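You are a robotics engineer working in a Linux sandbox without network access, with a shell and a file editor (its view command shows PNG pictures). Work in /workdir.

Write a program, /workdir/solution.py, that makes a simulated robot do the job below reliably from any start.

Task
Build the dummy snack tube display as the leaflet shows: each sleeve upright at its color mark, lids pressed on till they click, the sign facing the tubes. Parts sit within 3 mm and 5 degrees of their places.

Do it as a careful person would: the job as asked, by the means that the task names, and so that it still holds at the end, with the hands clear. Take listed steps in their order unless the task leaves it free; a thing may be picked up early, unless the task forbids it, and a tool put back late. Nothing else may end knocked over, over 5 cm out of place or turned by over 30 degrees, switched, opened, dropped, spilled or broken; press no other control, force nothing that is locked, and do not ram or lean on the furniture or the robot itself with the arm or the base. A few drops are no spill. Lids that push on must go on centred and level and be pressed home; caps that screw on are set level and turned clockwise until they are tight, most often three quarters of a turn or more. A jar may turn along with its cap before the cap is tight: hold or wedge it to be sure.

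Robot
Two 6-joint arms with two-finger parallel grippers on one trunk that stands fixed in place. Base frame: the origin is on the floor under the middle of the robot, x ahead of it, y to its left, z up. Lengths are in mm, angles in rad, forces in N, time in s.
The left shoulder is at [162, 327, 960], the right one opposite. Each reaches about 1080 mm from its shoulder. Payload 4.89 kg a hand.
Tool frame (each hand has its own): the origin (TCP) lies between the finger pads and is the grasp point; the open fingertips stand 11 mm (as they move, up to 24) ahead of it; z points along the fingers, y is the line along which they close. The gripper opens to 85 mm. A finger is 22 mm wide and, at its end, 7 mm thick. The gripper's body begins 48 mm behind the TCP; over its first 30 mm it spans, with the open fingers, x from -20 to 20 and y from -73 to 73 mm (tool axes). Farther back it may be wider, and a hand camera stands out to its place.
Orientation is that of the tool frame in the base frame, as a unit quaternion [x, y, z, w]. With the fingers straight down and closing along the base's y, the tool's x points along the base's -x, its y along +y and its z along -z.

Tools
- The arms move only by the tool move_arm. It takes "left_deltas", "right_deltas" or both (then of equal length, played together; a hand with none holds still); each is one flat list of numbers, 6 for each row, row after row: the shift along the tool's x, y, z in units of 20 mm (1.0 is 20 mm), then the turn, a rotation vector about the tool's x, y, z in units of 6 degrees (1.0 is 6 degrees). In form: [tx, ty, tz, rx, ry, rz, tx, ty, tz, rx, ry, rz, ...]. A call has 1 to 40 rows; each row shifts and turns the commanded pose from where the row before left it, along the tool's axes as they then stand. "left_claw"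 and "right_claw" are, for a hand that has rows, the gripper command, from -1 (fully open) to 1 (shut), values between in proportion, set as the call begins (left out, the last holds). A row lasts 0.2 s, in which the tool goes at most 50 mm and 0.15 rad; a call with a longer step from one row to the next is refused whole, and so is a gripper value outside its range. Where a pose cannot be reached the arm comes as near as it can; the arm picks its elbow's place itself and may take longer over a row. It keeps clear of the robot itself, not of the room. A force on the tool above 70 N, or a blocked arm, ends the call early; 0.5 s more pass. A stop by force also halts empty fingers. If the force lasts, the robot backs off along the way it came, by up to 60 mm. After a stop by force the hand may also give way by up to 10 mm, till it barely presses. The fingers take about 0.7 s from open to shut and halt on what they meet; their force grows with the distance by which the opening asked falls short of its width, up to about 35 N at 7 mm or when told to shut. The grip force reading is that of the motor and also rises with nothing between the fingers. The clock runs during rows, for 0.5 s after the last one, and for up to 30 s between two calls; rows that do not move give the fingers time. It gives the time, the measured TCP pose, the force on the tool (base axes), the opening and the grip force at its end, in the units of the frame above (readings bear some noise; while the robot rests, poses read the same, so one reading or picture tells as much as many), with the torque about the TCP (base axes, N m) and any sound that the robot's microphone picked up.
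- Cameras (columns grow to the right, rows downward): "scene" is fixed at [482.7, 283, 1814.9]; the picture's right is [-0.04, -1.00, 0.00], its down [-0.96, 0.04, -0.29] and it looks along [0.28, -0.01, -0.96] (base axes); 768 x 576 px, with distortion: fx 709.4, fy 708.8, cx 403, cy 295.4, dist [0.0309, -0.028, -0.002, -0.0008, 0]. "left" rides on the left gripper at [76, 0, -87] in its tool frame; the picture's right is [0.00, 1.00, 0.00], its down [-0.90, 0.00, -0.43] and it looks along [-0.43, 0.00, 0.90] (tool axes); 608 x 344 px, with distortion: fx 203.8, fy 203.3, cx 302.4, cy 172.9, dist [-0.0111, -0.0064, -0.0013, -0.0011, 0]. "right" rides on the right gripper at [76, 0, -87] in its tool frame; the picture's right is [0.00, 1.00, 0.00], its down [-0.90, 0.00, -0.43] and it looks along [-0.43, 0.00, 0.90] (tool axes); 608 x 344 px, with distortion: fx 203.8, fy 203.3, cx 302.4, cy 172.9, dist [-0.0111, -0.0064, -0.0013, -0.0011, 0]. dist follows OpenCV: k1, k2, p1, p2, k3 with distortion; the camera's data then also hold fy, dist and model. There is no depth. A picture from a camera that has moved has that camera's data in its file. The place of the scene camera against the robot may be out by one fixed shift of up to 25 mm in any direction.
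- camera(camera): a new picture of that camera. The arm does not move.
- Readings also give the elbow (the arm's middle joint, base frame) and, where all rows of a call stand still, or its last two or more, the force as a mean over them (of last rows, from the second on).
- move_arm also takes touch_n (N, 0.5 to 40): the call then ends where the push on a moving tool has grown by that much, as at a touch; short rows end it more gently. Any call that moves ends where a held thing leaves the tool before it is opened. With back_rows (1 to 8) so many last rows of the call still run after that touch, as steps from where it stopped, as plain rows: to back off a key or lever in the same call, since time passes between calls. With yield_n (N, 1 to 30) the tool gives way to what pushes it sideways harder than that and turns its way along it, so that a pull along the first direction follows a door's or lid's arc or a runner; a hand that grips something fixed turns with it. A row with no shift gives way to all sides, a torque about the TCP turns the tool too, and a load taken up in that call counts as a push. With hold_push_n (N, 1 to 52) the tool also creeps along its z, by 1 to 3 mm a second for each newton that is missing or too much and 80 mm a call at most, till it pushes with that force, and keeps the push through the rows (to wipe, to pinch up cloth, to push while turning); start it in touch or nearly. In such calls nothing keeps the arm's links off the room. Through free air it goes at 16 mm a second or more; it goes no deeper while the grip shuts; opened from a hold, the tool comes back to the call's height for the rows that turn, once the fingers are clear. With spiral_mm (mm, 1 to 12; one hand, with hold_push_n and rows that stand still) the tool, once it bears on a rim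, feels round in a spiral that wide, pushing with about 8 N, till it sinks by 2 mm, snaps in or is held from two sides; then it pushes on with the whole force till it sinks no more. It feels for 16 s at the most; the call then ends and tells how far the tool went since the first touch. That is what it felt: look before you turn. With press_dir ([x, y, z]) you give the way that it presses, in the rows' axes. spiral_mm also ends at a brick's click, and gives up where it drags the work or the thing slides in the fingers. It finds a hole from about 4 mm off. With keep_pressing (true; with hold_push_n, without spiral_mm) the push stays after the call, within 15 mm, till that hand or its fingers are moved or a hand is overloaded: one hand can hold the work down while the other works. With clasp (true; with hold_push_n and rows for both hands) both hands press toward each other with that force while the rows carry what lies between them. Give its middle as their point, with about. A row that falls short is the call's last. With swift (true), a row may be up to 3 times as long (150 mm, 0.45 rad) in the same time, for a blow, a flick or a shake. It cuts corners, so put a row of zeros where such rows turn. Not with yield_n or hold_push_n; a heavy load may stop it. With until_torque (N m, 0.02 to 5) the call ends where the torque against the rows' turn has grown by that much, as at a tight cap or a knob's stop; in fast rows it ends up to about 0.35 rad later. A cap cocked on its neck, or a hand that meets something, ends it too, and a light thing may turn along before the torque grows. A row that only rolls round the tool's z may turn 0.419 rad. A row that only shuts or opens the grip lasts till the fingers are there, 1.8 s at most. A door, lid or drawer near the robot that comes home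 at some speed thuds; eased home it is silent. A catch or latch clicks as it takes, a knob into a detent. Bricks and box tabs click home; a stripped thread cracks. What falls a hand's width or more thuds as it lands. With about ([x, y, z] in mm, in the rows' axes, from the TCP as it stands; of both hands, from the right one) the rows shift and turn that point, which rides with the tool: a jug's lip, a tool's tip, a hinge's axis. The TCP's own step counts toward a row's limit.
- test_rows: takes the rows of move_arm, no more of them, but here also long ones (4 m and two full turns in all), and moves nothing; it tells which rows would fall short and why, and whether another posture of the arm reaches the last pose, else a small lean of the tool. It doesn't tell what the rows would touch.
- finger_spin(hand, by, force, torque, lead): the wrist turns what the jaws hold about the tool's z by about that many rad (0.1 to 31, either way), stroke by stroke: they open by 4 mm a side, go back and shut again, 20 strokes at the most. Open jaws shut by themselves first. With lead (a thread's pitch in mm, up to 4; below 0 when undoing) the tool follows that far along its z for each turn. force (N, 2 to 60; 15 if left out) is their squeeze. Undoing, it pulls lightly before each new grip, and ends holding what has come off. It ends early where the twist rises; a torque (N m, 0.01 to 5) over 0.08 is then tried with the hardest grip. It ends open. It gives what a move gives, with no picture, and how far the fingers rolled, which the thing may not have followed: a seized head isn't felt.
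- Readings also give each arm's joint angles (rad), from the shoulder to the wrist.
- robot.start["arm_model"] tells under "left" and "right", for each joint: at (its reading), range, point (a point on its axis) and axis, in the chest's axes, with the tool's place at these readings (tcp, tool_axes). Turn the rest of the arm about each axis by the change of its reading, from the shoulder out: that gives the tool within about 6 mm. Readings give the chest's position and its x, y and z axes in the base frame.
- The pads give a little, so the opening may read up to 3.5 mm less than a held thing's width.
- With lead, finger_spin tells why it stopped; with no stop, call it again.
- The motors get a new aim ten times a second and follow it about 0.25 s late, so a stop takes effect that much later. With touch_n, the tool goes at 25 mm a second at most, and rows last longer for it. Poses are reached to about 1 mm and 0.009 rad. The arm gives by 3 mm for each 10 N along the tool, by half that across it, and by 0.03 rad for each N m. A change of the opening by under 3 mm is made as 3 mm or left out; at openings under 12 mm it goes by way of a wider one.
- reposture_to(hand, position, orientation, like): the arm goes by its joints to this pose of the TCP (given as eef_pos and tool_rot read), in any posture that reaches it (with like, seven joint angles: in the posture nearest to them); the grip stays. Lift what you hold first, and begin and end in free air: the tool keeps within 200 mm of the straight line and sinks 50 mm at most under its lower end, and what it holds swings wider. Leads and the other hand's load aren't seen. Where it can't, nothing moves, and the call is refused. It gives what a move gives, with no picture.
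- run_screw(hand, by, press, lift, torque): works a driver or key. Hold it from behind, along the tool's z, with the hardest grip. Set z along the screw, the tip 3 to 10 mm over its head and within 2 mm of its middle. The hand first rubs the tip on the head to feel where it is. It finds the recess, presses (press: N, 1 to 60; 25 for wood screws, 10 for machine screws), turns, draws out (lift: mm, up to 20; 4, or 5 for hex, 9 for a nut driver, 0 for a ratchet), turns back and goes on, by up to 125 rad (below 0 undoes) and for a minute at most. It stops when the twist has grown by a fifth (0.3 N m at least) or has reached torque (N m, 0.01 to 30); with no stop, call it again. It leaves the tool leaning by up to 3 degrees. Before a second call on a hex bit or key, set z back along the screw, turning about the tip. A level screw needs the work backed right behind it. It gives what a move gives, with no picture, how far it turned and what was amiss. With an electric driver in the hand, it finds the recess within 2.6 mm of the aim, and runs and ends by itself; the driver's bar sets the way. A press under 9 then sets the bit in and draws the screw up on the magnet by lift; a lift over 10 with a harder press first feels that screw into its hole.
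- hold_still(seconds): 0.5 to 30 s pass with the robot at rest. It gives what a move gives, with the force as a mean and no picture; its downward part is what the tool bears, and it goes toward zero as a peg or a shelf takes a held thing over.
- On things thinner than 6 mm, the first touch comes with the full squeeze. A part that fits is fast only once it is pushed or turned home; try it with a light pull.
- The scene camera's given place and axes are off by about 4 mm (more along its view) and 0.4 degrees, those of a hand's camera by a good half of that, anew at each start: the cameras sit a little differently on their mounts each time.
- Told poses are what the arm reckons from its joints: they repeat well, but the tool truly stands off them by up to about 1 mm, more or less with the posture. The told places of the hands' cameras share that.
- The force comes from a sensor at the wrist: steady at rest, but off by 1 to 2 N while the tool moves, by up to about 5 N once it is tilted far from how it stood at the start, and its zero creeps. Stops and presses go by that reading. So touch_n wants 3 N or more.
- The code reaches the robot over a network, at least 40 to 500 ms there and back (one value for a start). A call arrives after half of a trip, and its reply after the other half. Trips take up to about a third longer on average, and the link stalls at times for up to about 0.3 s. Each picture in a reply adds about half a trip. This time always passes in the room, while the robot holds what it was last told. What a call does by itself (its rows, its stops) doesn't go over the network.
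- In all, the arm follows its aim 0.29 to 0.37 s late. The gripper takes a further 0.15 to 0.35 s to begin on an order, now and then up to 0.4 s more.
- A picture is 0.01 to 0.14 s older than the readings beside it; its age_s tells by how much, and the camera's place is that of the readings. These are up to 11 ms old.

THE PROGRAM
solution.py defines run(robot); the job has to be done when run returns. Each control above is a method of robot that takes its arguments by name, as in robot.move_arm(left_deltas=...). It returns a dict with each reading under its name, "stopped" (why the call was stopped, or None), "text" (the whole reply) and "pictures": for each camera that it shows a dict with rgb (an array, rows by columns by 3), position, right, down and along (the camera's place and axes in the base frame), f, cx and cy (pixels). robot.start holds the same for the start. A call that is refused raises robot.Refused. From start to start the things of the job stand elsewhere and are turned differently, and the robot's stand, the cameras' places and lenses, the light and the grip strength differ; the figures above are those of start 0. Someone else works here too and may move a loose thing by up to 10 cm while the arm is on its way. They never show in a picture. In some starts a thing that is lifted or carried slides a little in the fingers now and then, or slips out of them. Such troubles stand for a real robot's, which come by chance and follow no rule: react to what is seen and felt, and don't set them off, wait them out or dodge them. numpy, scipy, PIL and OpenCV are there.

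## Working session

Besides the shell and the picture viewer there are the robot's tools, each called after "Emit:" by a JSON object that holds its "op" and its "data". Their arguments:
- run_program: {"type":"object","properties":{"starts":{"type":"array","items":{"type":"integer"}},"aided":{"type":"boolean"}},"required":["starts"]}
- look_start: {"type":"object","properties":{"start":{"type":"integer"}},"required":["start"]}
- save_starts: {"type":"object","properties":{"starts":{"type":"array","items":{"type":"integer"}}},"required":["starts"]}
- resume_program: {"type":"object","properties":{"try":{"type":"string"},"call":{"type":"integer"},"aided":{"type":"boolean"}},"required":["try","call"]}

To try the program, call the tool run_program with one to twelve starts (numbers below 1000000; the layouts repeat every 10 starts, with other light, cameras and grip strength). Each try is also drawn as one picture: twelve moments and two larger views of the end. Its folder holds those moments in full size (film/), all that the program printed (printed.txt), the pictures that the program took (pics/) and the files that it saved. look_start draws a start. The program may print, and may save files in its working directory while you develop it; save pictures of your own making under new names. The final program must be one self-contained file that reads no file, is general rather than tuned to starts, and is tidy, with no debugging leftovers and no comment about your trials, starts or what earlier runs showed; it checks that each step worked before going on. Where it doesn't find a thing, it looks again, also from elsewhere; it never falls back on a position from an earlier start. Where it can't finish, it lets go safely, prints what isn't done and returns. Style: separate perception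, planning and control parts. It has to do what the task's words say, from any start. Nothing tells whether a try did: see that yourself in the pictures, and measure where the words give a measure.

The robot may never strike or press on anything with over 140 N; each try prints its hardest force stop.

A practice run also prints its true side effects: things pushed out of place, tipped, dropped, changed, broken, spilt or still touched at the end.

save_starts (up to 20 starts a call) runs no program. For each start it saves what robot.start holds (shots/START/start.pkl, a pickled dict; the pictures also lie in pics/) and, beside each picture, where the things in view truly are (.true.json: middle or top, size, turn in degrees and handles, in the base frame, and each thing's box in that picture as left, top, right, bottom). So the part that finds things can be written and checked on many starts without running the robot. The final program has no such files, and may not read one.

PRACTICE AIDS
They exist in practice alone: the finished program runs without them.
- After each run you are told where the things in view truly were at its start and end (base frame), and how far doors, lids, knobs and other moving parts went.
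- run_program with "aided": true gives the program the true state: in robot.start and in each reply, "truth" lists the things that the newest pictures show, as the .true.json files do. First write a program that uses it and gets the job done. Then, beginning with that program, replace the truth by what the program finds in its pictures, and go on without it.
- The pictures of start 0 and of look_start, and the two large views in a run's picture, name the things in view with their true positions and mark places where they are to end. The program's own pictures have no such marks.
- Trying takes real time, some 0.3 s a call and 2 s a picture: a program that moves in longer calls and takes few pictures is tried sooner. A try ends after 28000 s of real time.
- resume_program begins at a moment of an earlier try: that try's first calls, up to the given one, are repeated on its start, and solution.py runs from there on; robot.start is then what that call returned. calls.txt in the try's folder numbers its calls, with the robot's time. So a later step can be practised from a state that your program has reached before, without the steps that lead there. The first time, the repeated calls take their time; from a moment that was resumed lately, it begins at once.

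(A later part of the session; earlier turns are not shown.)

```bash
cd /workdir/dev && cat p1_world.py
```

```text
def small_motion(values):
    return Frame(np.array(values[:3], float), turn(values[3:6]))


def refit(sightings, frame, pivot, spread, reaches=(4.0, 2.5, 1.5, 1.5)):
    """Fits a thing's frame to its edges. Returns the frame and the fit.

    The spread tells how far it may shift along and turn about the pivot's axes, and the glow.
    """
    free = np.flatnonzero(spread)

    def placed(values):
        full = np.zeros(7)
        full[free] = values
        return pivot @ small_motion(full) @ pivot.inverse() @ frame, full[6]

    def model(values):
        moved, glow = placed(values)
        return [(sighting.view.frame.inverse() @ moved, glow) for sighting in sightings]

    fit = adjust(sightings, model, np.array(spread, float)[free], reaches)
    return placed(fit.values)[0], fit


def rate(view, kind, frame, depth):
    """How well a thing with this frame suits the picture, and the share of its outline that is in sight."""
    edges, share = edge_scores(view, kind, frame.p[None], frame.R, depth)
    return edges[0] * math.sqrt(color_scores(view, kind, frame.p[None], frame.R, depth, glare=True)[0]), share[0]


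def facing_pixels(view, frame, points, normals, depth, least_cosine=0.08):
    """The pixels of those of a thing's points that are in sight and face the camera."""
    local = view.frame.to_local(frame.to_world(points))
    facing = (unit(frame.to_local(view.frame.p) - points) * normals).sum(-1) > least_cosine
    return view.lens(local[view.unhidden(local, depth) & facing])


def color_counts(view, frame, points, normals, depth):
    """How many of those show each of the sleeves' colours."""
    pixels = facing_pixels(view, frame, points, normals, depth)
    return np.array([view.at(view.colors[name], pixels).sum() for name in COLORS], float)


def side_colors(view, sleeve, depth, heights=(20, 35, 50, 65, 75)):
    normals = np.array([heading(angle) for angle in np.arange(36) * np.pi / 18 for _ in heights])
    points = SHAPES["sleeve"].radius * normals + np.outer(np.tile(heights, 36), UP)
    return color_counts(view, sleeve.frame, points, normals, depth)


def band_evidence(view, sleeve, depth):
    """How many more points show the sleeve's colour at its top than at its foot, where the silver band is."""
    top = SHAPES["sleeve"].height
    return side_colors(view, sleeve, depth, (top - 2.5, top - 4)).max() - side_colors(view, sleeve, depth, (2.5, 4)).max()


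FOUND = 0.6         # the least score of a thing that is found anew
FAINT = 0.35        # the same, where nothing better is found
STILL_THERE = 0.42  # the least score of a thing that is seen where it is expected
PART_HEIGHT = 86.0  # no part stands taller on the table


class World:
    """What is known of the table, kept up to date from the pictures."""

    def __init__(self):
        self.table_z = NOMINAL_TABLE_Z
        self.cameras = {"scene": Calibration(30.0), "left": Calibration(2.5), "right": Calibration(2.5)}
        self.stand = self.leaflet = self.rest = self.sign = None
        self.stand_home = None          # the stand's frame as measured from many sides
        self.marks = None               # the colour at each pocket
        self.loose = []                 # the parts that are not yet in the display
        self.stacks = ([], [], [])      # the parts at each pocket, from the bottom up
        self.held = self.holder = self.grip = None      # a thing, the hand's name, its frame in the tool's
        self.last_seen = None           # the place of the thing that was last missed
        self.fell_from = 0.0            # the height of its top over the table
        self.ruled_out = []             # (kind, place) of what looked like a part and was none
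        self.trodden = []               # places on which things have stood: the table spans them

    def things(self, without=()):
        every = [self.stand, self.leaflet, self.rest, self.sign, *self.loose, *itertools.chain(*self.stacks)]
        return [thing for thing in every if thing and thing is not self.held and thing not in without]

    def lacking(self, kind):
        """How many parts of a kind are unaccounted for."""
        return 3 - sum(thing.kind == kind for thing in itertools.chain(self.loose, *self.stacks))

    def is_complete(self):
        return self.stand and self.sign and not any(self.lacking(kind) for kind in SHAPES)

    def headroom(self):
        """The height over the table below which there may be something that is not where it is thought to be."""
        if not (self.sign and self.sign.sure):
            return SIGN_HEIGHT + 40
        if self.marks is None or self.is_complete() and all(part.sure for part in self.loose):
            return PART_HEIGHT + 18
        return max(PART_HEIGHT + STAND_HEIGHT, self.fell_from) + 15

    def open_pockets(self, kind):
        """Those at which a part of this kind comes next."""
        return [index for index, stack in enumerate(self.stacks) if len(stack) == list(SHAPES).index(kind)]

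    def pocket(self, index):
        """The middle of a pocket's floor."""
        return self.stand.frame.to_world([POCKET_X[index], POCKET_Y, STAND_HEIGHT - POCKET_DEPTH])

    def seat(self, index, kind):
        """Where the foot of the next part at a pocket belongs: centred on the part that is there."""
        stack = self.stacks[index]
        middle = stack[-1].frame.p if stack else self.pocket(index)
        return np.r_[middle[:2], self.pocket(index)[2] + SHAPES[kind].seat]

    def slot(self):
        """The frame of the sign once it is home."""
        return self.stand.frame @ Frame(np.array([0.0, SLOT_Y, STAND_HEIGHT - SLOT_DEPTH]))

    def ground(self, step, near=None, within=750.0):
        """A grid of points on the table's plane, or on the stand where that is."""
        if near is None and self.stand is None:
            return grid(np.arange(350, 1200, step), np.arange(-1150, 1150, step), [self.table_z])
        middle = (self.stand.frame.p if near is None else near)[:2]
        offsets = grid(*[np.arange(-within, within, step)] * 2)
        offsets = offsets[np.linalg.norm(offsets, axis=1) < within]
        points = np.c_[middle + offsets, np.full(len(offsets), self.table_z)]
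        if self.stand:
            points[self.stand.distance(points + UP) < 0, 2] += STAND_HEIGHT
        return points

    def ground_under(self, thing):
        """The point of the table or the stand's top under a thing's middle."""
        place = np.r_[thing.centre[:2], self.table_z]
        return place + STAND_HEIGHT * UP * (self.stand.distance(place + UP) < 0)

    def stands_free(self, part):
        """Whether a part stands upright on the table."""
        return part.frame.tilt < 0.01 and abs(part.frame.p[2] - self.table_z) < 1.5

    def move_stand(self, frame):
        """The parts in the display go along."""
        change = frame @ self.stand.frame.inverse()
        for thing in [self.stand, *itertools.chain(*self.stacks)]:
            thing.frame = change @ thing.frame

    def take_up(self, thing, holder, grip):
        self.held, self.holder, self.grip = thing, holder, grip

    def let_go(self):
        """Takes note that the held thing is out of the fingers, and returns it."""
        thing = self.held
        self.held = self.holder = self.grip = None
        return thing

    def doubt(self, thing):
        """Takes note that a thing may have been moved, or have fallen from where it was."""
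        thing.sure, self.last_seen = False, thing.centre
        self.fell_from = thing.surface()[:, 2].max() - self.table_z

    def stack(self, part, index):
        part.sure = True
        self.loose.remove(part)
        self.stacks[index].append(part)

    def unstack(self, index):
        self.loose.append(self.stacks[index].pop())
        self.doubt(self.loose[-1])

    # ---- finding what is not known

    def survey(self, view, least=FOUND):
        """Looks for all that is unaccounted for."""
        if self.stand is None:
            self.stand = self._find_one(view, "stand", self.ground(8.0))
            if self.stand is None:
                return
        if self.leaflet is None:
            self.leaflet = self._find_one(view, "leaflet", self.ground(12.0, within=600.0), LEAFLET_LEAN)
        if self.rest is None and self.sign is None:
            ground = self.ground(7.0)
            self.rest = self._find_one(view, "rest", ground[ground[:, 2] < self.table_z + 1], least=0.55)
            self.sign = self.rest and Thing("sign", self.rest.frame.shifted(REST_FLOOR * UP), self.rest.error)
        self._find_parts(view, least)

    def _find_one(self, view, kind, ground, tilt=0.0, least=0.65):
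        found = find(view, kind, ground, view.depth_of(self.things()), tilt, 3)
        return Thing(kind, found[0][1], view.error(found[0][1].p)) if found and found[0][0] > least else None

    def _find_parts(self, view, least):
        """Once the work has begun, parts may have fallen over, and what is found wants a closer look."""
        begun, depth, ground = self.marks is not None, view.depth_of(self.things()), self.ground(4.0)
        ground = ground[view.error(ground) < view.calibration.slack + 4.5]
        found = [(score, Thing(kind, frame, view.error(frame.p) + 1, not begun)) for kind in SHAPES if self.lacking(kind)
                 for tilt in (0.0,) + begun * FALLEN_TILTS[kind]
                 for score, frame in find(view, kind, ground, depth, tilt, self.lacking(kind) + 4)]
        for score, part in sorted(found, key=lambda pair: -pair[0]):
            crowded = any(thing.distance(part.centre) < 6 for thing in self.things())
            ruled_out = any(kind == part.kind and np.linalg.norm(place - part.centre) < 40 for kind, place in self.ruled_out)
            if score > least and self.lacking(part.kind) and not crowded and not ruled_out:
                self.loose.append(part)
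                self.measure(view, part)
                if not begun:
                    self.trodden.append(part.frame.p)

    def locate(self, part, views):
        """Finds how a doubted part lies, near where it was. If it is not there, it is unaccounted for."""
        kind, shape = part.kind, SHAPES[part.kind]
        stacked = [other for other in itertools.chain(*self.stacks) if other.kind != kind]
        depths = [view.depth_of(self.things([part, *stacked])) for view in views]
        tries = []
        for rough in self._rough_frames(part, views, depths):
            for frame in (rough, rough @ upside_down(shape.height))[:1 + (shape.height > 40)]:
                guess = Thing(kind, frame, 1.0)
                guess.frame = refit([Sighting(view, kind, depth) for view, depth in zip(views, depths)], frame,
                                    Frame(guess.centre, frame.R), [3, 3, 3, 0.1, 0.1, 0, 0.3], (3.0, 2.0, 1.5, 1.5))[0]
                tries.append((self._credit(guess, views, depths), guess))
        score, guess = max(tries, key=lambda pair: pair[0])
        if score < STILL_THERE:
            self.loose.remove(part)
            self.ruled_out.append((kind, part.centre))
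            return False
        part.frame, part.error, part.sure, part.votes = self._settled(guess), 1.0, True, guess.votes
        self.ruled_out.clear()
        for index in self.open_pockets(kind) if kind != "weight" and part.upright else ():
            belongs = kind != "sleeve" or part.color == self.marks[index]
            if belongs and np.linalg.norm(part.frame.p - self.seat(index, kind)) < 3.5:
                part.frame = Frame(np.r_[part.frame.p[:2], self.seat(index, kind)[2]])
                self.stack(part, index)
        return True

    def _rough_frames(self, part, views, depths):
        """Frames that suit the views: bred from ways to rest on the ground or a seat, and from any pose at all."""
        kind, ground = part.kind, self.ground(4.0, part.centre, 135.0)
        groups = [[frame for view, depth in zip(views, depths) for _, frame in find(view, kind, ground, depth, tilt, 2)]
                  for tilt in (0.0,) + FALLEN_TILTS[kind]]
        groups += [[Frame(self.seat(index, kind)) for index in self.open_pockets(kind)]]
        for group in filter(None, groups):
            yield swarm(views, depths, kind, np.array([Thing(kind, frame).centre for frame in group]),
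                        np.array([frame.R[:, 2] for frame in group]))
        random = np.random.default_rng(0)
        centres = np.r_[part.centre[:2], self.table_z] + random.uniform((-90, -90, 8), (90, 90, 160), (30000, 3))
        yield swarm(views, depths, kind, centres, random.normal(size=centres.shape))

    def _credit(self, guess, views, depths):
        """How well a guess at a part suits the views; nothing if it can't be so."""
        if guess.kind == "lid" and guess.frame.tilt > np.pi / 2:
            guess.frame = guess.frame @ upside_down(SHAPES["lid"].height)
        sunk = max(self.table_z - guess.surface()[:, 2].min(), -self.stand.distance(guess.surface()).min() - POCKET_DEPTH)
        if sunk > 3 or any(other.kind == guess.kind and other.sure and other.distance(guess.centre) < 3
                           for other in self.things()):
            return 0.0
        scores = sorted(rate(view, guess.kind, guess.frame, depth)[0] for view, depth in zip(views, depths))
        score = np.average(scores, weights=np.minimum(np.arange(len(scores)) + 0.5, 1))
        if guess.kind == "sleeve":
            guess.votes = sum(side_colors(view, guess, depth) for view, depth in zip(views, depths))
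            band = sum(band_evidence(view, guess, depth) for view, depth in zip(views, depths))
            return score + 0.15 * math.tanh(band / 30) if guess.color else 0.0
        return score

    def _settled(self, part):
        """A part's frame, set right on the ground if it all but rests there."""
        frame = Frame(part.frame.p, axes_along(part.frame.R[:, 2]))
        for tilt in (0.0, np.pi / 2, np.pi):
            rested = resting(part.kind, self.ground_under(part), frame.yaw, tilt)
            if abs(frame.tilt - tilt) < 0.07 and abs(Thing(part.kind, rested).centre[2] - part.centre[2]) < 2.5:
                return rested
        return frame

    # ---- following what is known

    def measure(self, view, part, least_share=0.45):
        """Fits a resting part anew. Tells whether it is there, or None if too little of it is in sight."""
        depth, error = view.depth_of(self.things([part])), view.error(part.frame.p)
        if rate(view, part.kind, part.frame, depth)[1] < least_share:
            return None
        slack = 1.5 * max(min(part.error, 5.0), min(error, 5.0)) + 1
        pixels = slack * view.focal[0] / np.linalg.norm(part.centre - view.frame.p)
        frame, fit = refit([Sighting(view, part.kind, depth)], part.frame, Frame(part.centre),
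                           [slack, slack, 0, 0, 0, 0 if part.upright else 0.1, 0.3], (np.clip(pixels, 3, 7), 2.5, 1.5, 1.5))
        score, share = rate(view, part.kind, frame, depth)
        if score < STILL_THERE and (fit.match < 0.55 or error > 1.5):
            return False if share > 0.75 and score < 0.25 and fit.match < 0.45 else None
        if error <= part.error + 0.3 or np.linalg.norm(frame.p - part.frame.p) > slack:
            part.frame, part.error = frame, error
        if part.kind == "sleeve":
            part.votes = part.votes + side_colors(view, part, depth)
        return True

    def review(self, view):
        """Checks the loose parts that are well in sight, doubting those that are gone. Returns those seen."""
        seen = []
        for part in self.loose:
            near = part is not self.held and part.sure and view.error(part.frame.p) < view.calibration.slack + 4
            there = self.measure(view, part) if near else None
            if there:
                seen.append(part)
            elif there is False:
                self.doubt(part)
        return seen

    def measure_stand(self, view, also=()):
        """Fits the stand anew in a hand's view, searching for it if it has been moved. Tells whether it is seen."""
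        depth, home = view.depth_of(self.things() + list(also)), self.stand_home
        for searched in (False, True):
            frame = home or self.stand.frame
            if searched:
                found = find(view, "stand", grid(*[np.arange(-130, 131, 8.0)] * 2, [0]) + frame.p, depth, 0.0, 2)
                if not found or found[0][0] < 0.5:
                    return False
                frame = found[0][1]
            slack = [1.2, 1.2, 0.5, 0, 0, 0.005] if home and not searched else [3, 3, 1 if home else 4, 0, 0, 0.02]
            frame, fit = refit([Sighting(view, "stand", depth)], frame, frame, slack + [0.3], (6.0, 3.0, 2.0, 1.5, 1.5))
            if fit.match > 0.45 + 0.15 * searched and fit.count > 40:
                self.move_stand(frame)
                if home and np.abs(self.stand.surface() - Thing("stand", home).surface()).max() > 3:
                    self.stand_home = frame
                return True
        return False

    def register(self, view, slack):
        """Corrects the place of a view's camera by the stand. Tells whether that is seen well enough."""
        rough, depth = view.frame, view.depth_of(self.things() + [self.held] * bool(self.held))
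        fit = adjust([Sighting(view, "stand", depth)],
                     lambda values: [((rough @ small_motion(values)).inverse() @ self.stand.frame, values[6])],
                     [slack] * 3 + [0.005] * 3 + [0.3], (4.0, 3.0, 2.0, 1.5))
        if fit.match > 0.45:
            view.frame = rough @ small_motion(fit.values)
        return fit.match > 0.45

    def calibrate_hand(self, name, views):
        """Fits the stand, the table's height and the true place of a hand's camera to several views."""
        stand = self.stand.frame
        sightings = [Sighting(view, "stand", view.depth_of(self.things())) for view in views]

        def placed(values):
            return Frame(stand.p + values[:3], turn_z(values[3]) @ stand.R)

        def model(values):
            frame, correction = placed(values), small_motion(values[4:10])
            return [((view.told @ correction @ small_motion(own)).inverse() @ frame, own[6])
                    for view, own in zip(views, values[10:].reshape(-1, 7))]

        each_view = [0.2, 0.2, 0.2, 0.0007, 0.0007, 0.0007, 0.4]
        fit = adjust(sightings, model, [6, 6, 6, 0.03, 3, 3, 3, 0.006, 0.006, 0.006] + each_view * len(views),
                     (9.0, 6.0, 3.0, 2.0, 1.5, 1.5))
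        if fit.match < 0.75:
            return False
        self.cameras[name] = Calibration(0.0, small_motion(fit.values[4:10]))
        self.move_stand(placed(fit.values))
        self.stand_home, self.table_z = self.stand.frame, self.stand.frame.p[2]
        for view in views:
            view.frame, view.calibration = view.told @ self.cameras[name].correction, self.cameras[name]
        return True

    def align_scene(self, view, stand_as_seen):
        """Corrects the scene camera, and all that it has found, by the stand's true place."""
        shift = self.stand.frame.p - stand_as_seen
        for thing in self.things([self.stand]):
            thing.frame, thing.error = thing.frame.shifted(shift), 4.0
        rough = view.frame = view.frame.shifted(shift)
        self.register(view, 15.0)
        self.cameras["scene"] = view.calibration = Calibration(2.0, view.told.inverse() @ view.frame)
        for thing, tilt in [(self.leaflet, LEAFLET_LEAN), (self.rest, 0.0)] + [(part, 0.0) for part in self.loose]:
            if thing:
                ray = rough.to_local(thing.centre) @ view.frame.R.T
                place = view.frame.p + ray * (thing.centre[2] - view.frame.p[2]) / ray[2]
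                thing.frame = resting(thing.kind, np.r_[place[:2], self.table_z], thing.frame.yaw, tilt)
        if self.rest:
            self.sign.frame = self.rest.frame.shifted(REST_FLOOR * UP)
        self.trodden = [thing.frame.p for thing in self.things()]

    def read_marks(self, views):
        counts = np.zeros((3, len(COLORS)))
        for view in views:
            depth = view.depth_of(self.things())
            for index, x in enumerate(POCKET_X):
                points = grid(x + np.linspace(-20, 20, 5), MARK_Y + np.array([-2, 2]), [STAND_HEIGHT])
                counts[index] += color_counts(view, self.stand.frame, points, UP, depth)
        order = max(itertools.permutations(range(3)), key=lambda order: counts[range(3), order].sum())
        if (counts[range(3), order] > 5).sum() >= 2:
            self.marks = [COLORS[index] for index in order]
        return self.marks

    def measure_held(self, view, tool):
        """Sees whether the held thing has slid between the pads, and how. Tells whether it is seen."""
        kind, before = self.held.kind, tool @ self.grip
        depth = view.depth_of(self.things() if kind == "sign" else [])
        pads = tool @ Frame(np.array([0.0, 0.0, 8.0]))
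        slack = [2, 0.3, 2, 0.004, 0.025, 0, 0.3] if kind in SHAPES else [3, 0.8, 3, 0.003, 0.025, 0.003, 0.3]

        def fitted(frame, reach):
            return refit([Sighting(view, kind, depth, self.stand)], frame, pads, slack, (reach, 2.0, 1.5, 1.5))

        def merit(pair):
            return (pair[1].match - 0.2 * np.linalg.norm(pair[0].R - before.R)
                    - 0.004 * np.linalg.norm(pair[0].p - before.p))

        tries = [fitted(before, 3.0)]
        slides = grid(np.arange(-15, 16, 1.5), [0], np.arange(-9, 25, 1.5))
        for angle in np.radians(np.arange(-33, 34, 3 if kind in SHAPES else 1.5)) if tries[0][1].match < 0.55 else ():
            tipped = before.turned(angle * tool.R[:, 1], pads.p)
            places = tipped.p + slides @ tool.R.T
            tries.append(fitted(Frame(places[edge_scores(view, kind, places, tipped.R, depth)[0].argmax()], tipped.R), 2.5))
        frame, fit = max(tries, key=merit)
        same = np.linalg.norm(before.to_local(frame.p) / [1.2, 1.2, 2.2]) < 1 and angle_between(frame, before) < 0.022
        if fit.match > 0.28 and not same:
            self.grip = tool.inverse() @ frame
        self.held.frame = tool @ self.grip
        return fit.match > 0.28

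    def measure_placed(self, view, part, index):
        """Fits a part that has just been let go at a pocket. Tells whether it is seen in its place."""
        depth = view.depth_of([thing for thing in self.things([part])
                               if np.linalg.norm((thing.frame.p - part.frame.p)[:2]) > 20])
        slack = 0.4 if part.kind == "weight" else 1.5
        frame, fit = refit([Sighting(view, part.kind, depth)], part.frame, Frame(part.centre),
                           [slack, slack, slack / 2, 0, 0, 0, 0.3], (3.5, 2.0, 1.5, 1.5))
        part.frame = frame
        return (edge_scores(view, part.kind, frame.p[None], frame.R, depth)[0][0] > 0.35 and fit.match > 0.25
                and np.linalg.norm(frame.p - self.pocket(index) - SHAPES[part.kind].seat * UP) < 4.0)

    def measure_sign(self, views):
        """Fits the upright sign to some views, turning its frame round if it faces the other way."""
        sign = self.sign
        depths = [view.depth_of(self.things([sign])) for view in views]
        points = grid(np.linspace(-85, 85, 8), [0], np.linspace(30, 170, 6))
        pinkness = 0.0
        for view, depth, side in [(*pair, side) for pair in zip(views, depths) for side in (-1, 1)]:
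            pixels = facing_pixels(view, sign.frame, points, np.array([0, side, 0]), depth, 0.2)
            pinkness -= side * (view.at(view.colors["pink"], pixels).sum() - 0.25 * len(pixels))
        frame = sign.frame if pinkness >= 0 else sign.frame @ standing(0, 0, 0, np.pi)
        sightings = [Sighting(view, "sign", depth, self.stand) for view, depth in zip(views, depths)]
        slack = sign.error + 2
        reaches = (12.0, 8.0, 5.0, 3.0, 2.0, 1.5) if slack > 4 else (4.0, 2.5, 1.5)
        tries = [refit(sightings, frame.turned(lean * frame.R[:, 0], frame.p), frame,
                       [slack, slack, slack / 4, 0.04, slack / 400, slack / 150, 0], reaches)
                 for lean in (0.0, 0.018, -0.018, 0.036, -0.036, 0.054, -0.054)]
        frame, fit = max(tries, key=lambda pair: pair[1].match)
        if abs(pinkness) < 4 or fit.match < 0.35 or fit.count < 60:
            return False
        sign.frame, sign.error, sign.sure = frame, 1.0, True
        return True

    def sign_is_in_slot(self):
        ends = np.array([[-SIGN_HALF, 0, 0], [SIGN_HALF, 0, 0]])
        return (np.abs(self.slot().to_local(self.sign.frame.to_world(ends)) - ends) < (3.5, 5.0, 3.5)).all()

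    def sign_lean(self):
        """How far the middle of the sign in its slot is off toward the stand's back."""
        return self.slot().to_local(self.sign.frame.to_world(SIGN_HEIGHT * UP))[1] / 2
```

```bash
cd /workdir/dev && sed -n 1,340p p2_plan.py
```

```text
# ======================================================================================
# Planning
# ======================================================================================

FLIP = np.diag([-1.0, 1.0, -1.0])


def tool_frames(poses):
    """Places and axes for rows of (x, y, z, yaw, lean, roll).

    With all angles zero the fingers point down and the hand's camera looks along +x. The lean
    is about the closing line: above zero it lowers the camera, below zero it raises it.
    """
    poses = np.atleast_2d(poses)
    axes = Rotation.from_euler("ZYX", poses[:, 3:] * [1, -1, 1]).as_matrix() @ FLIP
    return poses[:, :3], axes


def tool_frame(place, yaw, lean=0.0, roll=0.0):
    places, axes = tool_frames(np.r_[place, yaw, lean, roll])
    return Frame(places[0], axes[0])


def tool_pose(frame):
    return np.r_[frame.p, Rotation.from_matrix(frame.R @ FLIP).as_euler("ZYX") * [1, -1, 1]]


LINK_RADII = np.array([50.0, 66.0, 66.0, 66.0, 50.0, 50.0, 50.0, 75.0])


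class Arm:
    """Kinematics of one arm in its elbow-up posture; the left arm mirrors the right one."""

    def __init__(self, name, start):
        model = start["arm_model"][name]
        point, axis = np.array(model["point"]), np.array(model["axis"])
        across = axis[1]
        wrist = point[6] + axis[6] * ((point[5] - point[6]) @ axis[6])

        def span(a, b):
            return np.linalg.norm(b - a - across * ((b - a) @ across))

        self.name = name
        self.mount = np.array(start["chest position"]) + point[0]
        self.mirror = np.array([1.0, -np.sign(point[0][1]), 1.0])
        self.upper, self.fore = span(point[1], point[3]), span(point[3], point[4])
        self.longest = self.upper + self.fore - 4.0
        self.offset = abs((wrist - point[0]) @ across)
        self.link = np.linalg.norm(wrist - point[5])
        self.tool = np.linalg.norm(np.array(model["tcp"]) - wrist)
        self.roll_limit = model["range"][6][1]

    def solve(self, places, axes):
        """For each pose: the reach to spare (mm; below zero it fails), the last joint, the links."""
        z, x = axes[:, :, 2] * self.mirror, axes[:, :, 0] * self.mirror
        wrist = (places - self.mount) * self.mirror - self.tool * z
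        far = np.maximum(np.hypot(wrist[:, 0], wrist[:, 1]), self.offset + 1)
        swing = np.arctan2(wrist[:, 1], wrist[:, 0]) - np.arcsin(self.offset / far)
        out = np.stack([np.cos(swing), np.sin(swing), 0 * swing], 1)
        across = np.cross(UP, out)
        link = unit(np.cross(z, across))
        knee = wrist - self.link * link
        hinge = knee - self.offset * across
        r, h = (hinge * out).sum(1), hinge[:, 2]
        span = np.hypot(r, h)
        bend = np.arccos(np.clip((span ** 2 + self.upper ** 2 - self.fore ** 2) / (2 * span * self.upper), -1, 1))
        rise = np.arctan2(h, r) + bend
        elbow = self.upper * (np.cos(rise)[:, None] * out + np.sin(rise)[:, None] * UP)
        roll = np.arctan2(-(np.cross(z, link) * x).sum(1), -(link * x).sum(1))
        spare = np.minimum.reduce([
            self.longest - span, span - 230.0, r - 120.0,
            500 * (self.roll_limit - 0.07 - np.abs(roll)),
            500 * (0.85 - np.abs((z * across).sum(1))),
            500 * (1.3 - np.abs(swing))])
        links = np.stack([wrist + 55 * z, wrist, knee, hinge, 0.75 * hinge + 0.25 * elbow,
                          0.5 * (hinge + elbow), 0.25 * hinge + 0.75 * elbow, elbow], 1)
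        return spare, roll, links * self.mirror + self.mount

    def body(self, tool, opening):
        """The arm and its hand as balls in the base frame."""
        links = np.vstack([self.solve(tool.p[None], tool.R[None])[2][0], self.mount])
        along = np.linspace(0, len(links) - 1, 41)
        columns = [np.interp(along, np.arange(len(links)), column) for column in (*links.T, np.r_[LINK_RADII, 70.0])]
        return np.vstack([np.stack(columns, 1), tool.carry(hand_balls(opening))])

    def parked(self, bearing=0.6, distance=380.0):
        """A tool frame high and near the mount, swung outward by the bearing."""
        return tool_frame(self.mount + distance * heading(-bearing * self.mirror[1]) + 140 * UP, 0.0)

    def bearing(self, place):
        return math.atan2(place[1] - self.mount[1], place[0] - self.mount[0])

    def to_polar(self, pose):
        """(distance, bearing, z, yaw, lean, roll) about the mount, the yaw as the wrist can reach it."""
        distance, bearing = math.dist(pose[:2], self.mount[:2]), self.bearing(pose)
        roll = self.solve(*tool_frames(pose))[1][0]
        middle = bearing - self.mirror[1] * roll
        return np.r_[distance, bearing, pose[2], middle + wrap(pose[3] - middle), pose[4:]]

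    def from_polar(self, polar):
        poses = np.array(np.atleast_2d(polar), float)
        distance, bearing = poses[:, 0].copy(), poses[:, 1].copy()
        poses[:, 0] = self.mount[0] + distance * np.cos(bearing)
        poses[:, 1] = self.mount[1] + distance * np.sin(bearing)
        return poses


def part_balls(kind):
    """A part as balls in its own frame."""
    if kind == "sign":
        points = np.r_[grid(np.linspace(-96, 96, 13), [0], [4]), grid(np.linspace(-96, 96, 7), [0], (35, 70, 105, 140, 176))]
        return np.c_[points, np.full(len(points), 4.0)]
    shape = SHAPES[kind]
    levels = np.linspace(5, shape.height - 5, 4) if shape.height > 40 else [5.0]
    points = [(shape.radius - 5) * heading(angle) + z * UP for angle in np.arange(10) * np.pi / 5 for z in levels]
    return np.c_[points + [5 * UP], np.full(len(points) + 1, 5.5)]


@dataclass(eq=False)
class Body:
    """Balls (x, y, z, radius) in the base frame that are in an arm's way."""
    balls: np.ndarray

    def surface(self):
        return np.r_[self.balls[:, :3] - self.balls[:, 3:], self.balls[:, :3] + self.balls[:, 3:]]

    def distance(self, points):
        """With some room to spare, as the robot keeps its arms well apart."""
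        return (cdist(points, self.balls[:, :3]) - 1.4 * self.balls[:, 3]).min(1) - 5.0


FAR = 45.0          # gaps beyond this are not told apart
YAWS = np.radians(np.arange(0, 360, 10))
CAMERA_AIM = unit(np.array([-0.25, 0.0, 0.97]))     # the middle of what the fingers leave free


def arches(a, b):
    """Ways between two polar poses that go up, across and down; the later ones turn the hand near the mount."""
    for distance, z in itertools.product((None, 520.0, 400.0), max(a[2], b[2]) + np.arange(50, 260, 40)):
        rise, fall = ([end, np.r_[end[:2], z, end[3:]]] + [np.r_[distance, end[1], z, end[3], 0, 0]] * bool(distance)
                      for end in (a, b))
        yield rise + fall[::-1]


def cheapest_route(points, costs, passable):
    """The points on a route from the first to the second. Only the legs of the likeliest routes are checked."""
    checked = np.zeros(costs.shape, bool)
    for _ in range(300):
        before = dijkstra(costs, indices=1, return_predecessors=True)[1]
        if before[0] < 0:
            break
        route = [0]
        while route[-1] != 1:
            route.append(before[route[-1]])
        for i, j in zip(route, route[1:]):
            if not checked[i, j] and not passable(points[[i, j]]):
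                costs[i, j] = costs[j, i] = 0
                break
            checked[i, j] = checked[j, i] = True
        else:
            return list(points[route])
    return None


class Planner:
    """Checks poses and finds ways for one arm among obstacles. From a step's third attempt on, its choices vary."""

    def __init__(self, arm, world, obstacles, attempt=0):
        self.arm, self.world, self.attempt = arm, world, attempt
        self.obstacles = {thing: (thing.surface().min(0), thing.surface().max(0)) for thing in obstacles}
        self.random = np.random.default_rng(attempt)

    def without(self, *things):
        return Planner(self.arm, self.world, [thing for thing in self.obstacles if thing not in things], self.attempt)

    def whim(self, count):
        return np.clip(self.attempt - 1, 0, 3) * self.random.random(count)

    def check(self, places, axes, balls):
        """For each pose: the reach to spare, the least gap to any thing, and each ball's height over the table."""
        spare, _, links = self.arm.solve(places, axes)
        centres = np.concatenate([np.einsum("nij,bj->nbi", axes, balls[:, :3]) + places[:, None], links], 1)
        radii = np.broadcast_to(np.r_[balls[:, 3], LINK_RADII], centres.shape[:2])
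        heights = centres[..., 2] - radii - self.world.table_z
        low, high = centres - (radii + FAR)[..., None], centres + (radii + FAR)[..., None]
        least, most = low.min((0, 1)), high.max((0, 1))
        gaps = np.full(radii.shape, FAR)
        for thing, (thing_low, thing_high) in self.obstacles.items():
            if (least < thing_high).all() and (most > thing_low).all():
                near = ((low < thing_high) & (high > thing_low)).all(-1)
                gaps[near] = np.minimum(gaps[near], thing.distance(centres[near]) - radii[near])
        return spare, gaps.min(1), heights

    def rate(self, choices, balls):
        """For each choice, a list of tool frames: the least reach to spare and the least gap.

        The fingertips may come down to the table.
        """
        frames = list(itertools.chain(*choices))
        spare, gaps, heights = self.check(np.array([f.p for f in frames]), np.array([f.R for f in frames]), balls)
        heights[:, :len(balls)] += 12.0 * (balls[:, 3] <= 4)
        gaps = np.minimum(gaps, heights.min(1))
        return spare.reshape(len(choices), -1).min(1), gaps.reshape(len(choices), -1).min(1)

    def sees(self, eye, target):
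        """Whether nothing stands between a place and the surroundings of a target."""
        line = np.linspace(eye, target + 45 * unit(eye - target), 40)
        return all(thing.distance(line).min() > 6 for thing in self.obstacles)

    def _sample(self, corners, step):
        """Poses along polar corners; each corner comes twice, so that the arm does not cut it."""
        pieces = []
        for a, b in zip(corners, corners[1:]):
            change = np.abs(b - a)
            length = np.linalg.norm([change[0], change[1] * max(a[0], b[0]), change[2]])
            count = max(1, math.ceil(max(length / step, np.linalg.norm(change[3:]) / min(0.125, step / 200))))
            pieces.append(np.linspace(a, b, count + 1))
        return self.arm.from_polar(self._within_reach(np.vstack(pieces)))

    def _within_reach(self, polar):
        """Draws polar poses in toward the mount as far as the arm's length asks."""
        polar = np.array(polar)
        for _ in range(4):
            links = self.arm.solve(*tool_frames(self.arm.from_polar(polar)))[2]
            beyond = np.linalg.norm(links[:, 3] - self.arm.mount, axis=1) - self.arm.longest
            if beyond.max() <= -0.2:
                break
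            polar[:, 0] -= np.where(beyond > -0.2, 1.1 * (beyond + 0.5), 0)
        return polar

    def _waypoints(self, a, b, lowest):
        """Polar poses through which a way from a to b may lead."""
        random = np.random.default_rng(self.attempt)
        top = max(a[2], b[2])
        points = []
        for end in (a, b):
            for z in {a[2], b[2], top + 30, top + 70, top + 130, top + 200}:
                points += [np.r_[distance, end[1], z, turned[3:]] for turned in (a, b)
                           for distance in (end[0], end[0] - 130, 470.0)]
        for share in random.uniform(-0.1, 1.1, 260):
            point = a + share * (b - a)
            point[3:] = (a + np.clip(share + random.normal(0, 0.3), 0, 1) * (b - a))[3:]
            point[:2] += random.normal(0, (90, 0.12))
            point[2] = random.choice([lowest, lowest + 24, random.uniform(lowest, top + 120)])
            point[3] += random.normal(0, 0.25)
            point[4] *= random.choice([1.0, 1.0, 0.5, 0.0])
            points.append(point)
        return self._within_reach(points)

    def way(self, start, goal, balls, margin, floor, keep_low=False):
        """Polar corners of a free way between two tool frames, or None.

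        All balls stay the floor's height over the table. With keep_low the way rather leads round
        things than over them, so that a part that slips out has not far to fall.
        """
        a, b = self.arm.to_polar(tool_pose(start)), self.arm.to_polar(tool_pose(goal))
        ends = np.array([start.p, goal.p])
        end_spare, end_gaps, end_heights = self.check(ends, np.array([start.R, goal.R]), balls)
        end_heights = end_heights.min(1)

        def free(poses):
            places, axes = tool_frames(poses)
            spare, gaps, heights = self.check(places, axes, balls)
            away = np.linalg.norm(places[:, None] - ends, axis=-1)
            return ((spare >= np.minimum(0, (end_spare - 0.5 + 0.1 * away).min(1)))
                    & (gaps >= np.minimum(margin, (end_gaps - 1 + 0.2 * away).min(1)))
                    & (heights.min(1) >= np.minimum(floor, (end_heights - 1 + 0.5 * away).min(1))))

        def passable(corners):
            poses = self._sample(corners, 12.0)
            return free(poses).all() and np.abs(np.diff(self.arm.solve(*tool_frames(poses))[1])).max() < 1

        if not keep_low and passable([a, b]):
            return [a, b]
        lowest = (ends[:, 2] - end_heights).max() + floor + 4
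        points = self._waypoints(a, b, lowest)
        points = np.vstack([a, b, points[free(self.arm.from_polar(points))]])

        def lengths(some):
            poses = self.arm.from_polar(some) * [1, 1, 1, 90, 120, 120]
            dearness = 1 + keep_low * np.clip((poses[:, 2] - lowest) / 35, 0, 3)
            return cdist(poses, poses) * (dearness[:, None] + dearness) / 2

        short_legs = cheapest_route(points, lengths(points) ** 2 + 3000, passable)
        if short_legs:
            points = np.array([a, b] + short_legs[1:-1])
            return cheapest_route(points, lengths(points) + 25, passable) or short_legs
        return next(filter(passable, arches(a, b)), None)

    def frames_along(self, corners, step):
        return [Frame(p, R) for p, R in zip(*tool_frames(self._sample(corners, step)))][1:]

    def viewpoints(self, target, distance, cost, margin):
        """The three cheapest tool frames from which the hand's camera has a free view of a target."""
        angles = grid(YAWS, np.arange(-5, 5) * 0.2, [0])
        axes = tool_frames(np.c_[np.zeros_like(angles), angles])[1]
        places = target - axes @ (HAND_CAMERA.p + distance * CAMERA_AIM)
        spare, gaps, heights = self.check(places, axes, hand_balls(85.0))
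        good = np.flatnonzero((spare > 12) & (gaps >= margin) & (heights.min(1) > self.world.headroom()))
        costs = [cost(*angles[i, :2], axes[i] @ CAMERA_AIM) for i in good] + 0.3 * self.whim(len(good))
        tools = (Frame(places[i], axes[i]) for i in good[costs.argsort()])
        return list(itertools.islice((tool for tool in tools if self.sees(tool.to_world(HAND_CAMERA.p), target)), 3))

    def costs(self, choices, balls, least_gap):
        """What each choice of tool frames costs for being tight or far; infinite where it can't be done."""
        costs = np.full(len(choices), np.inf)
        downward = [i for i, (tool, *_) in enumerate(choices) if tool.R[2, 2] < -0.2 and abs(tool.R[2, 1]) < 0.5]
        if downward:
            spare, gaps = self.rate([choices[i] for i in downward], balls)
            tightness = 2.0 * np.maximum(least_gap + 9 - gaps, 0) + 0.3 * (FAR - gaps) + 0.8 * np.maximum(14 - spare, 0)
            costs[downward] = np.where((spare > 1) & (gaps > least_gap), tightness, np.inf)
        return costs + 12 * self.whim(len(costs))


def posed_like(yaw, lean=0.0):
    """The cost of a viewpoint that should have this yaw and lean."""
    return lambda its_yaw, its_lean, _: abs(wrap(its_yaw - yaw)) + 3 * abs(its_lean - lean)


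def looking_along(yaw, *directions):
    """The cost of a viewpoint that should look one of these ways, with the hand not far from this yaw."""
    return lambda its_yaw, its_lean, aim: (np.linalg.norm(aim - unit(np.array(directions)), axis=1).min()
                                           + 0.15 * abs(its_lean) + 0.06 * abs(wrap(its_yaw - yaw)))


def search_targets(world):
    """Places for a hand's camera to look at, each with a turn of the hand: first where a thing was last seen."""
    middle = world.stand.frame.p
    first = middle if world.last_seen is None else np.r_[world.last_seen[:2], world.table_z]
    others = sorted(middle + grid((-110, 130), (-480, -240, 0, 240, 480), [0]), key=lambda p: np.linalg.norm(p - first))
    return [(first, 0.0), (first, 1.2), (first, -1.2)] + [(place, 0.0) for place in others]


# ---- moving things

LIFT = 20.0
HOVER = 11.0        # over the height at which a thing meets its place
LEAN_COSTS = {0: 0, -12: 6, 12: 9, -20: 12, 20: 14, -28: 20, 28: 22, -35: 28, 35: 30, -42: 36, 42: 38}
STEEP_LEAN_COSTS = {-50: 40, 50: 41, -58: 43, 58: 44, -65: 46, 65: 47, -72: 49, 72: 50, -80: 52, 80: 53}
```

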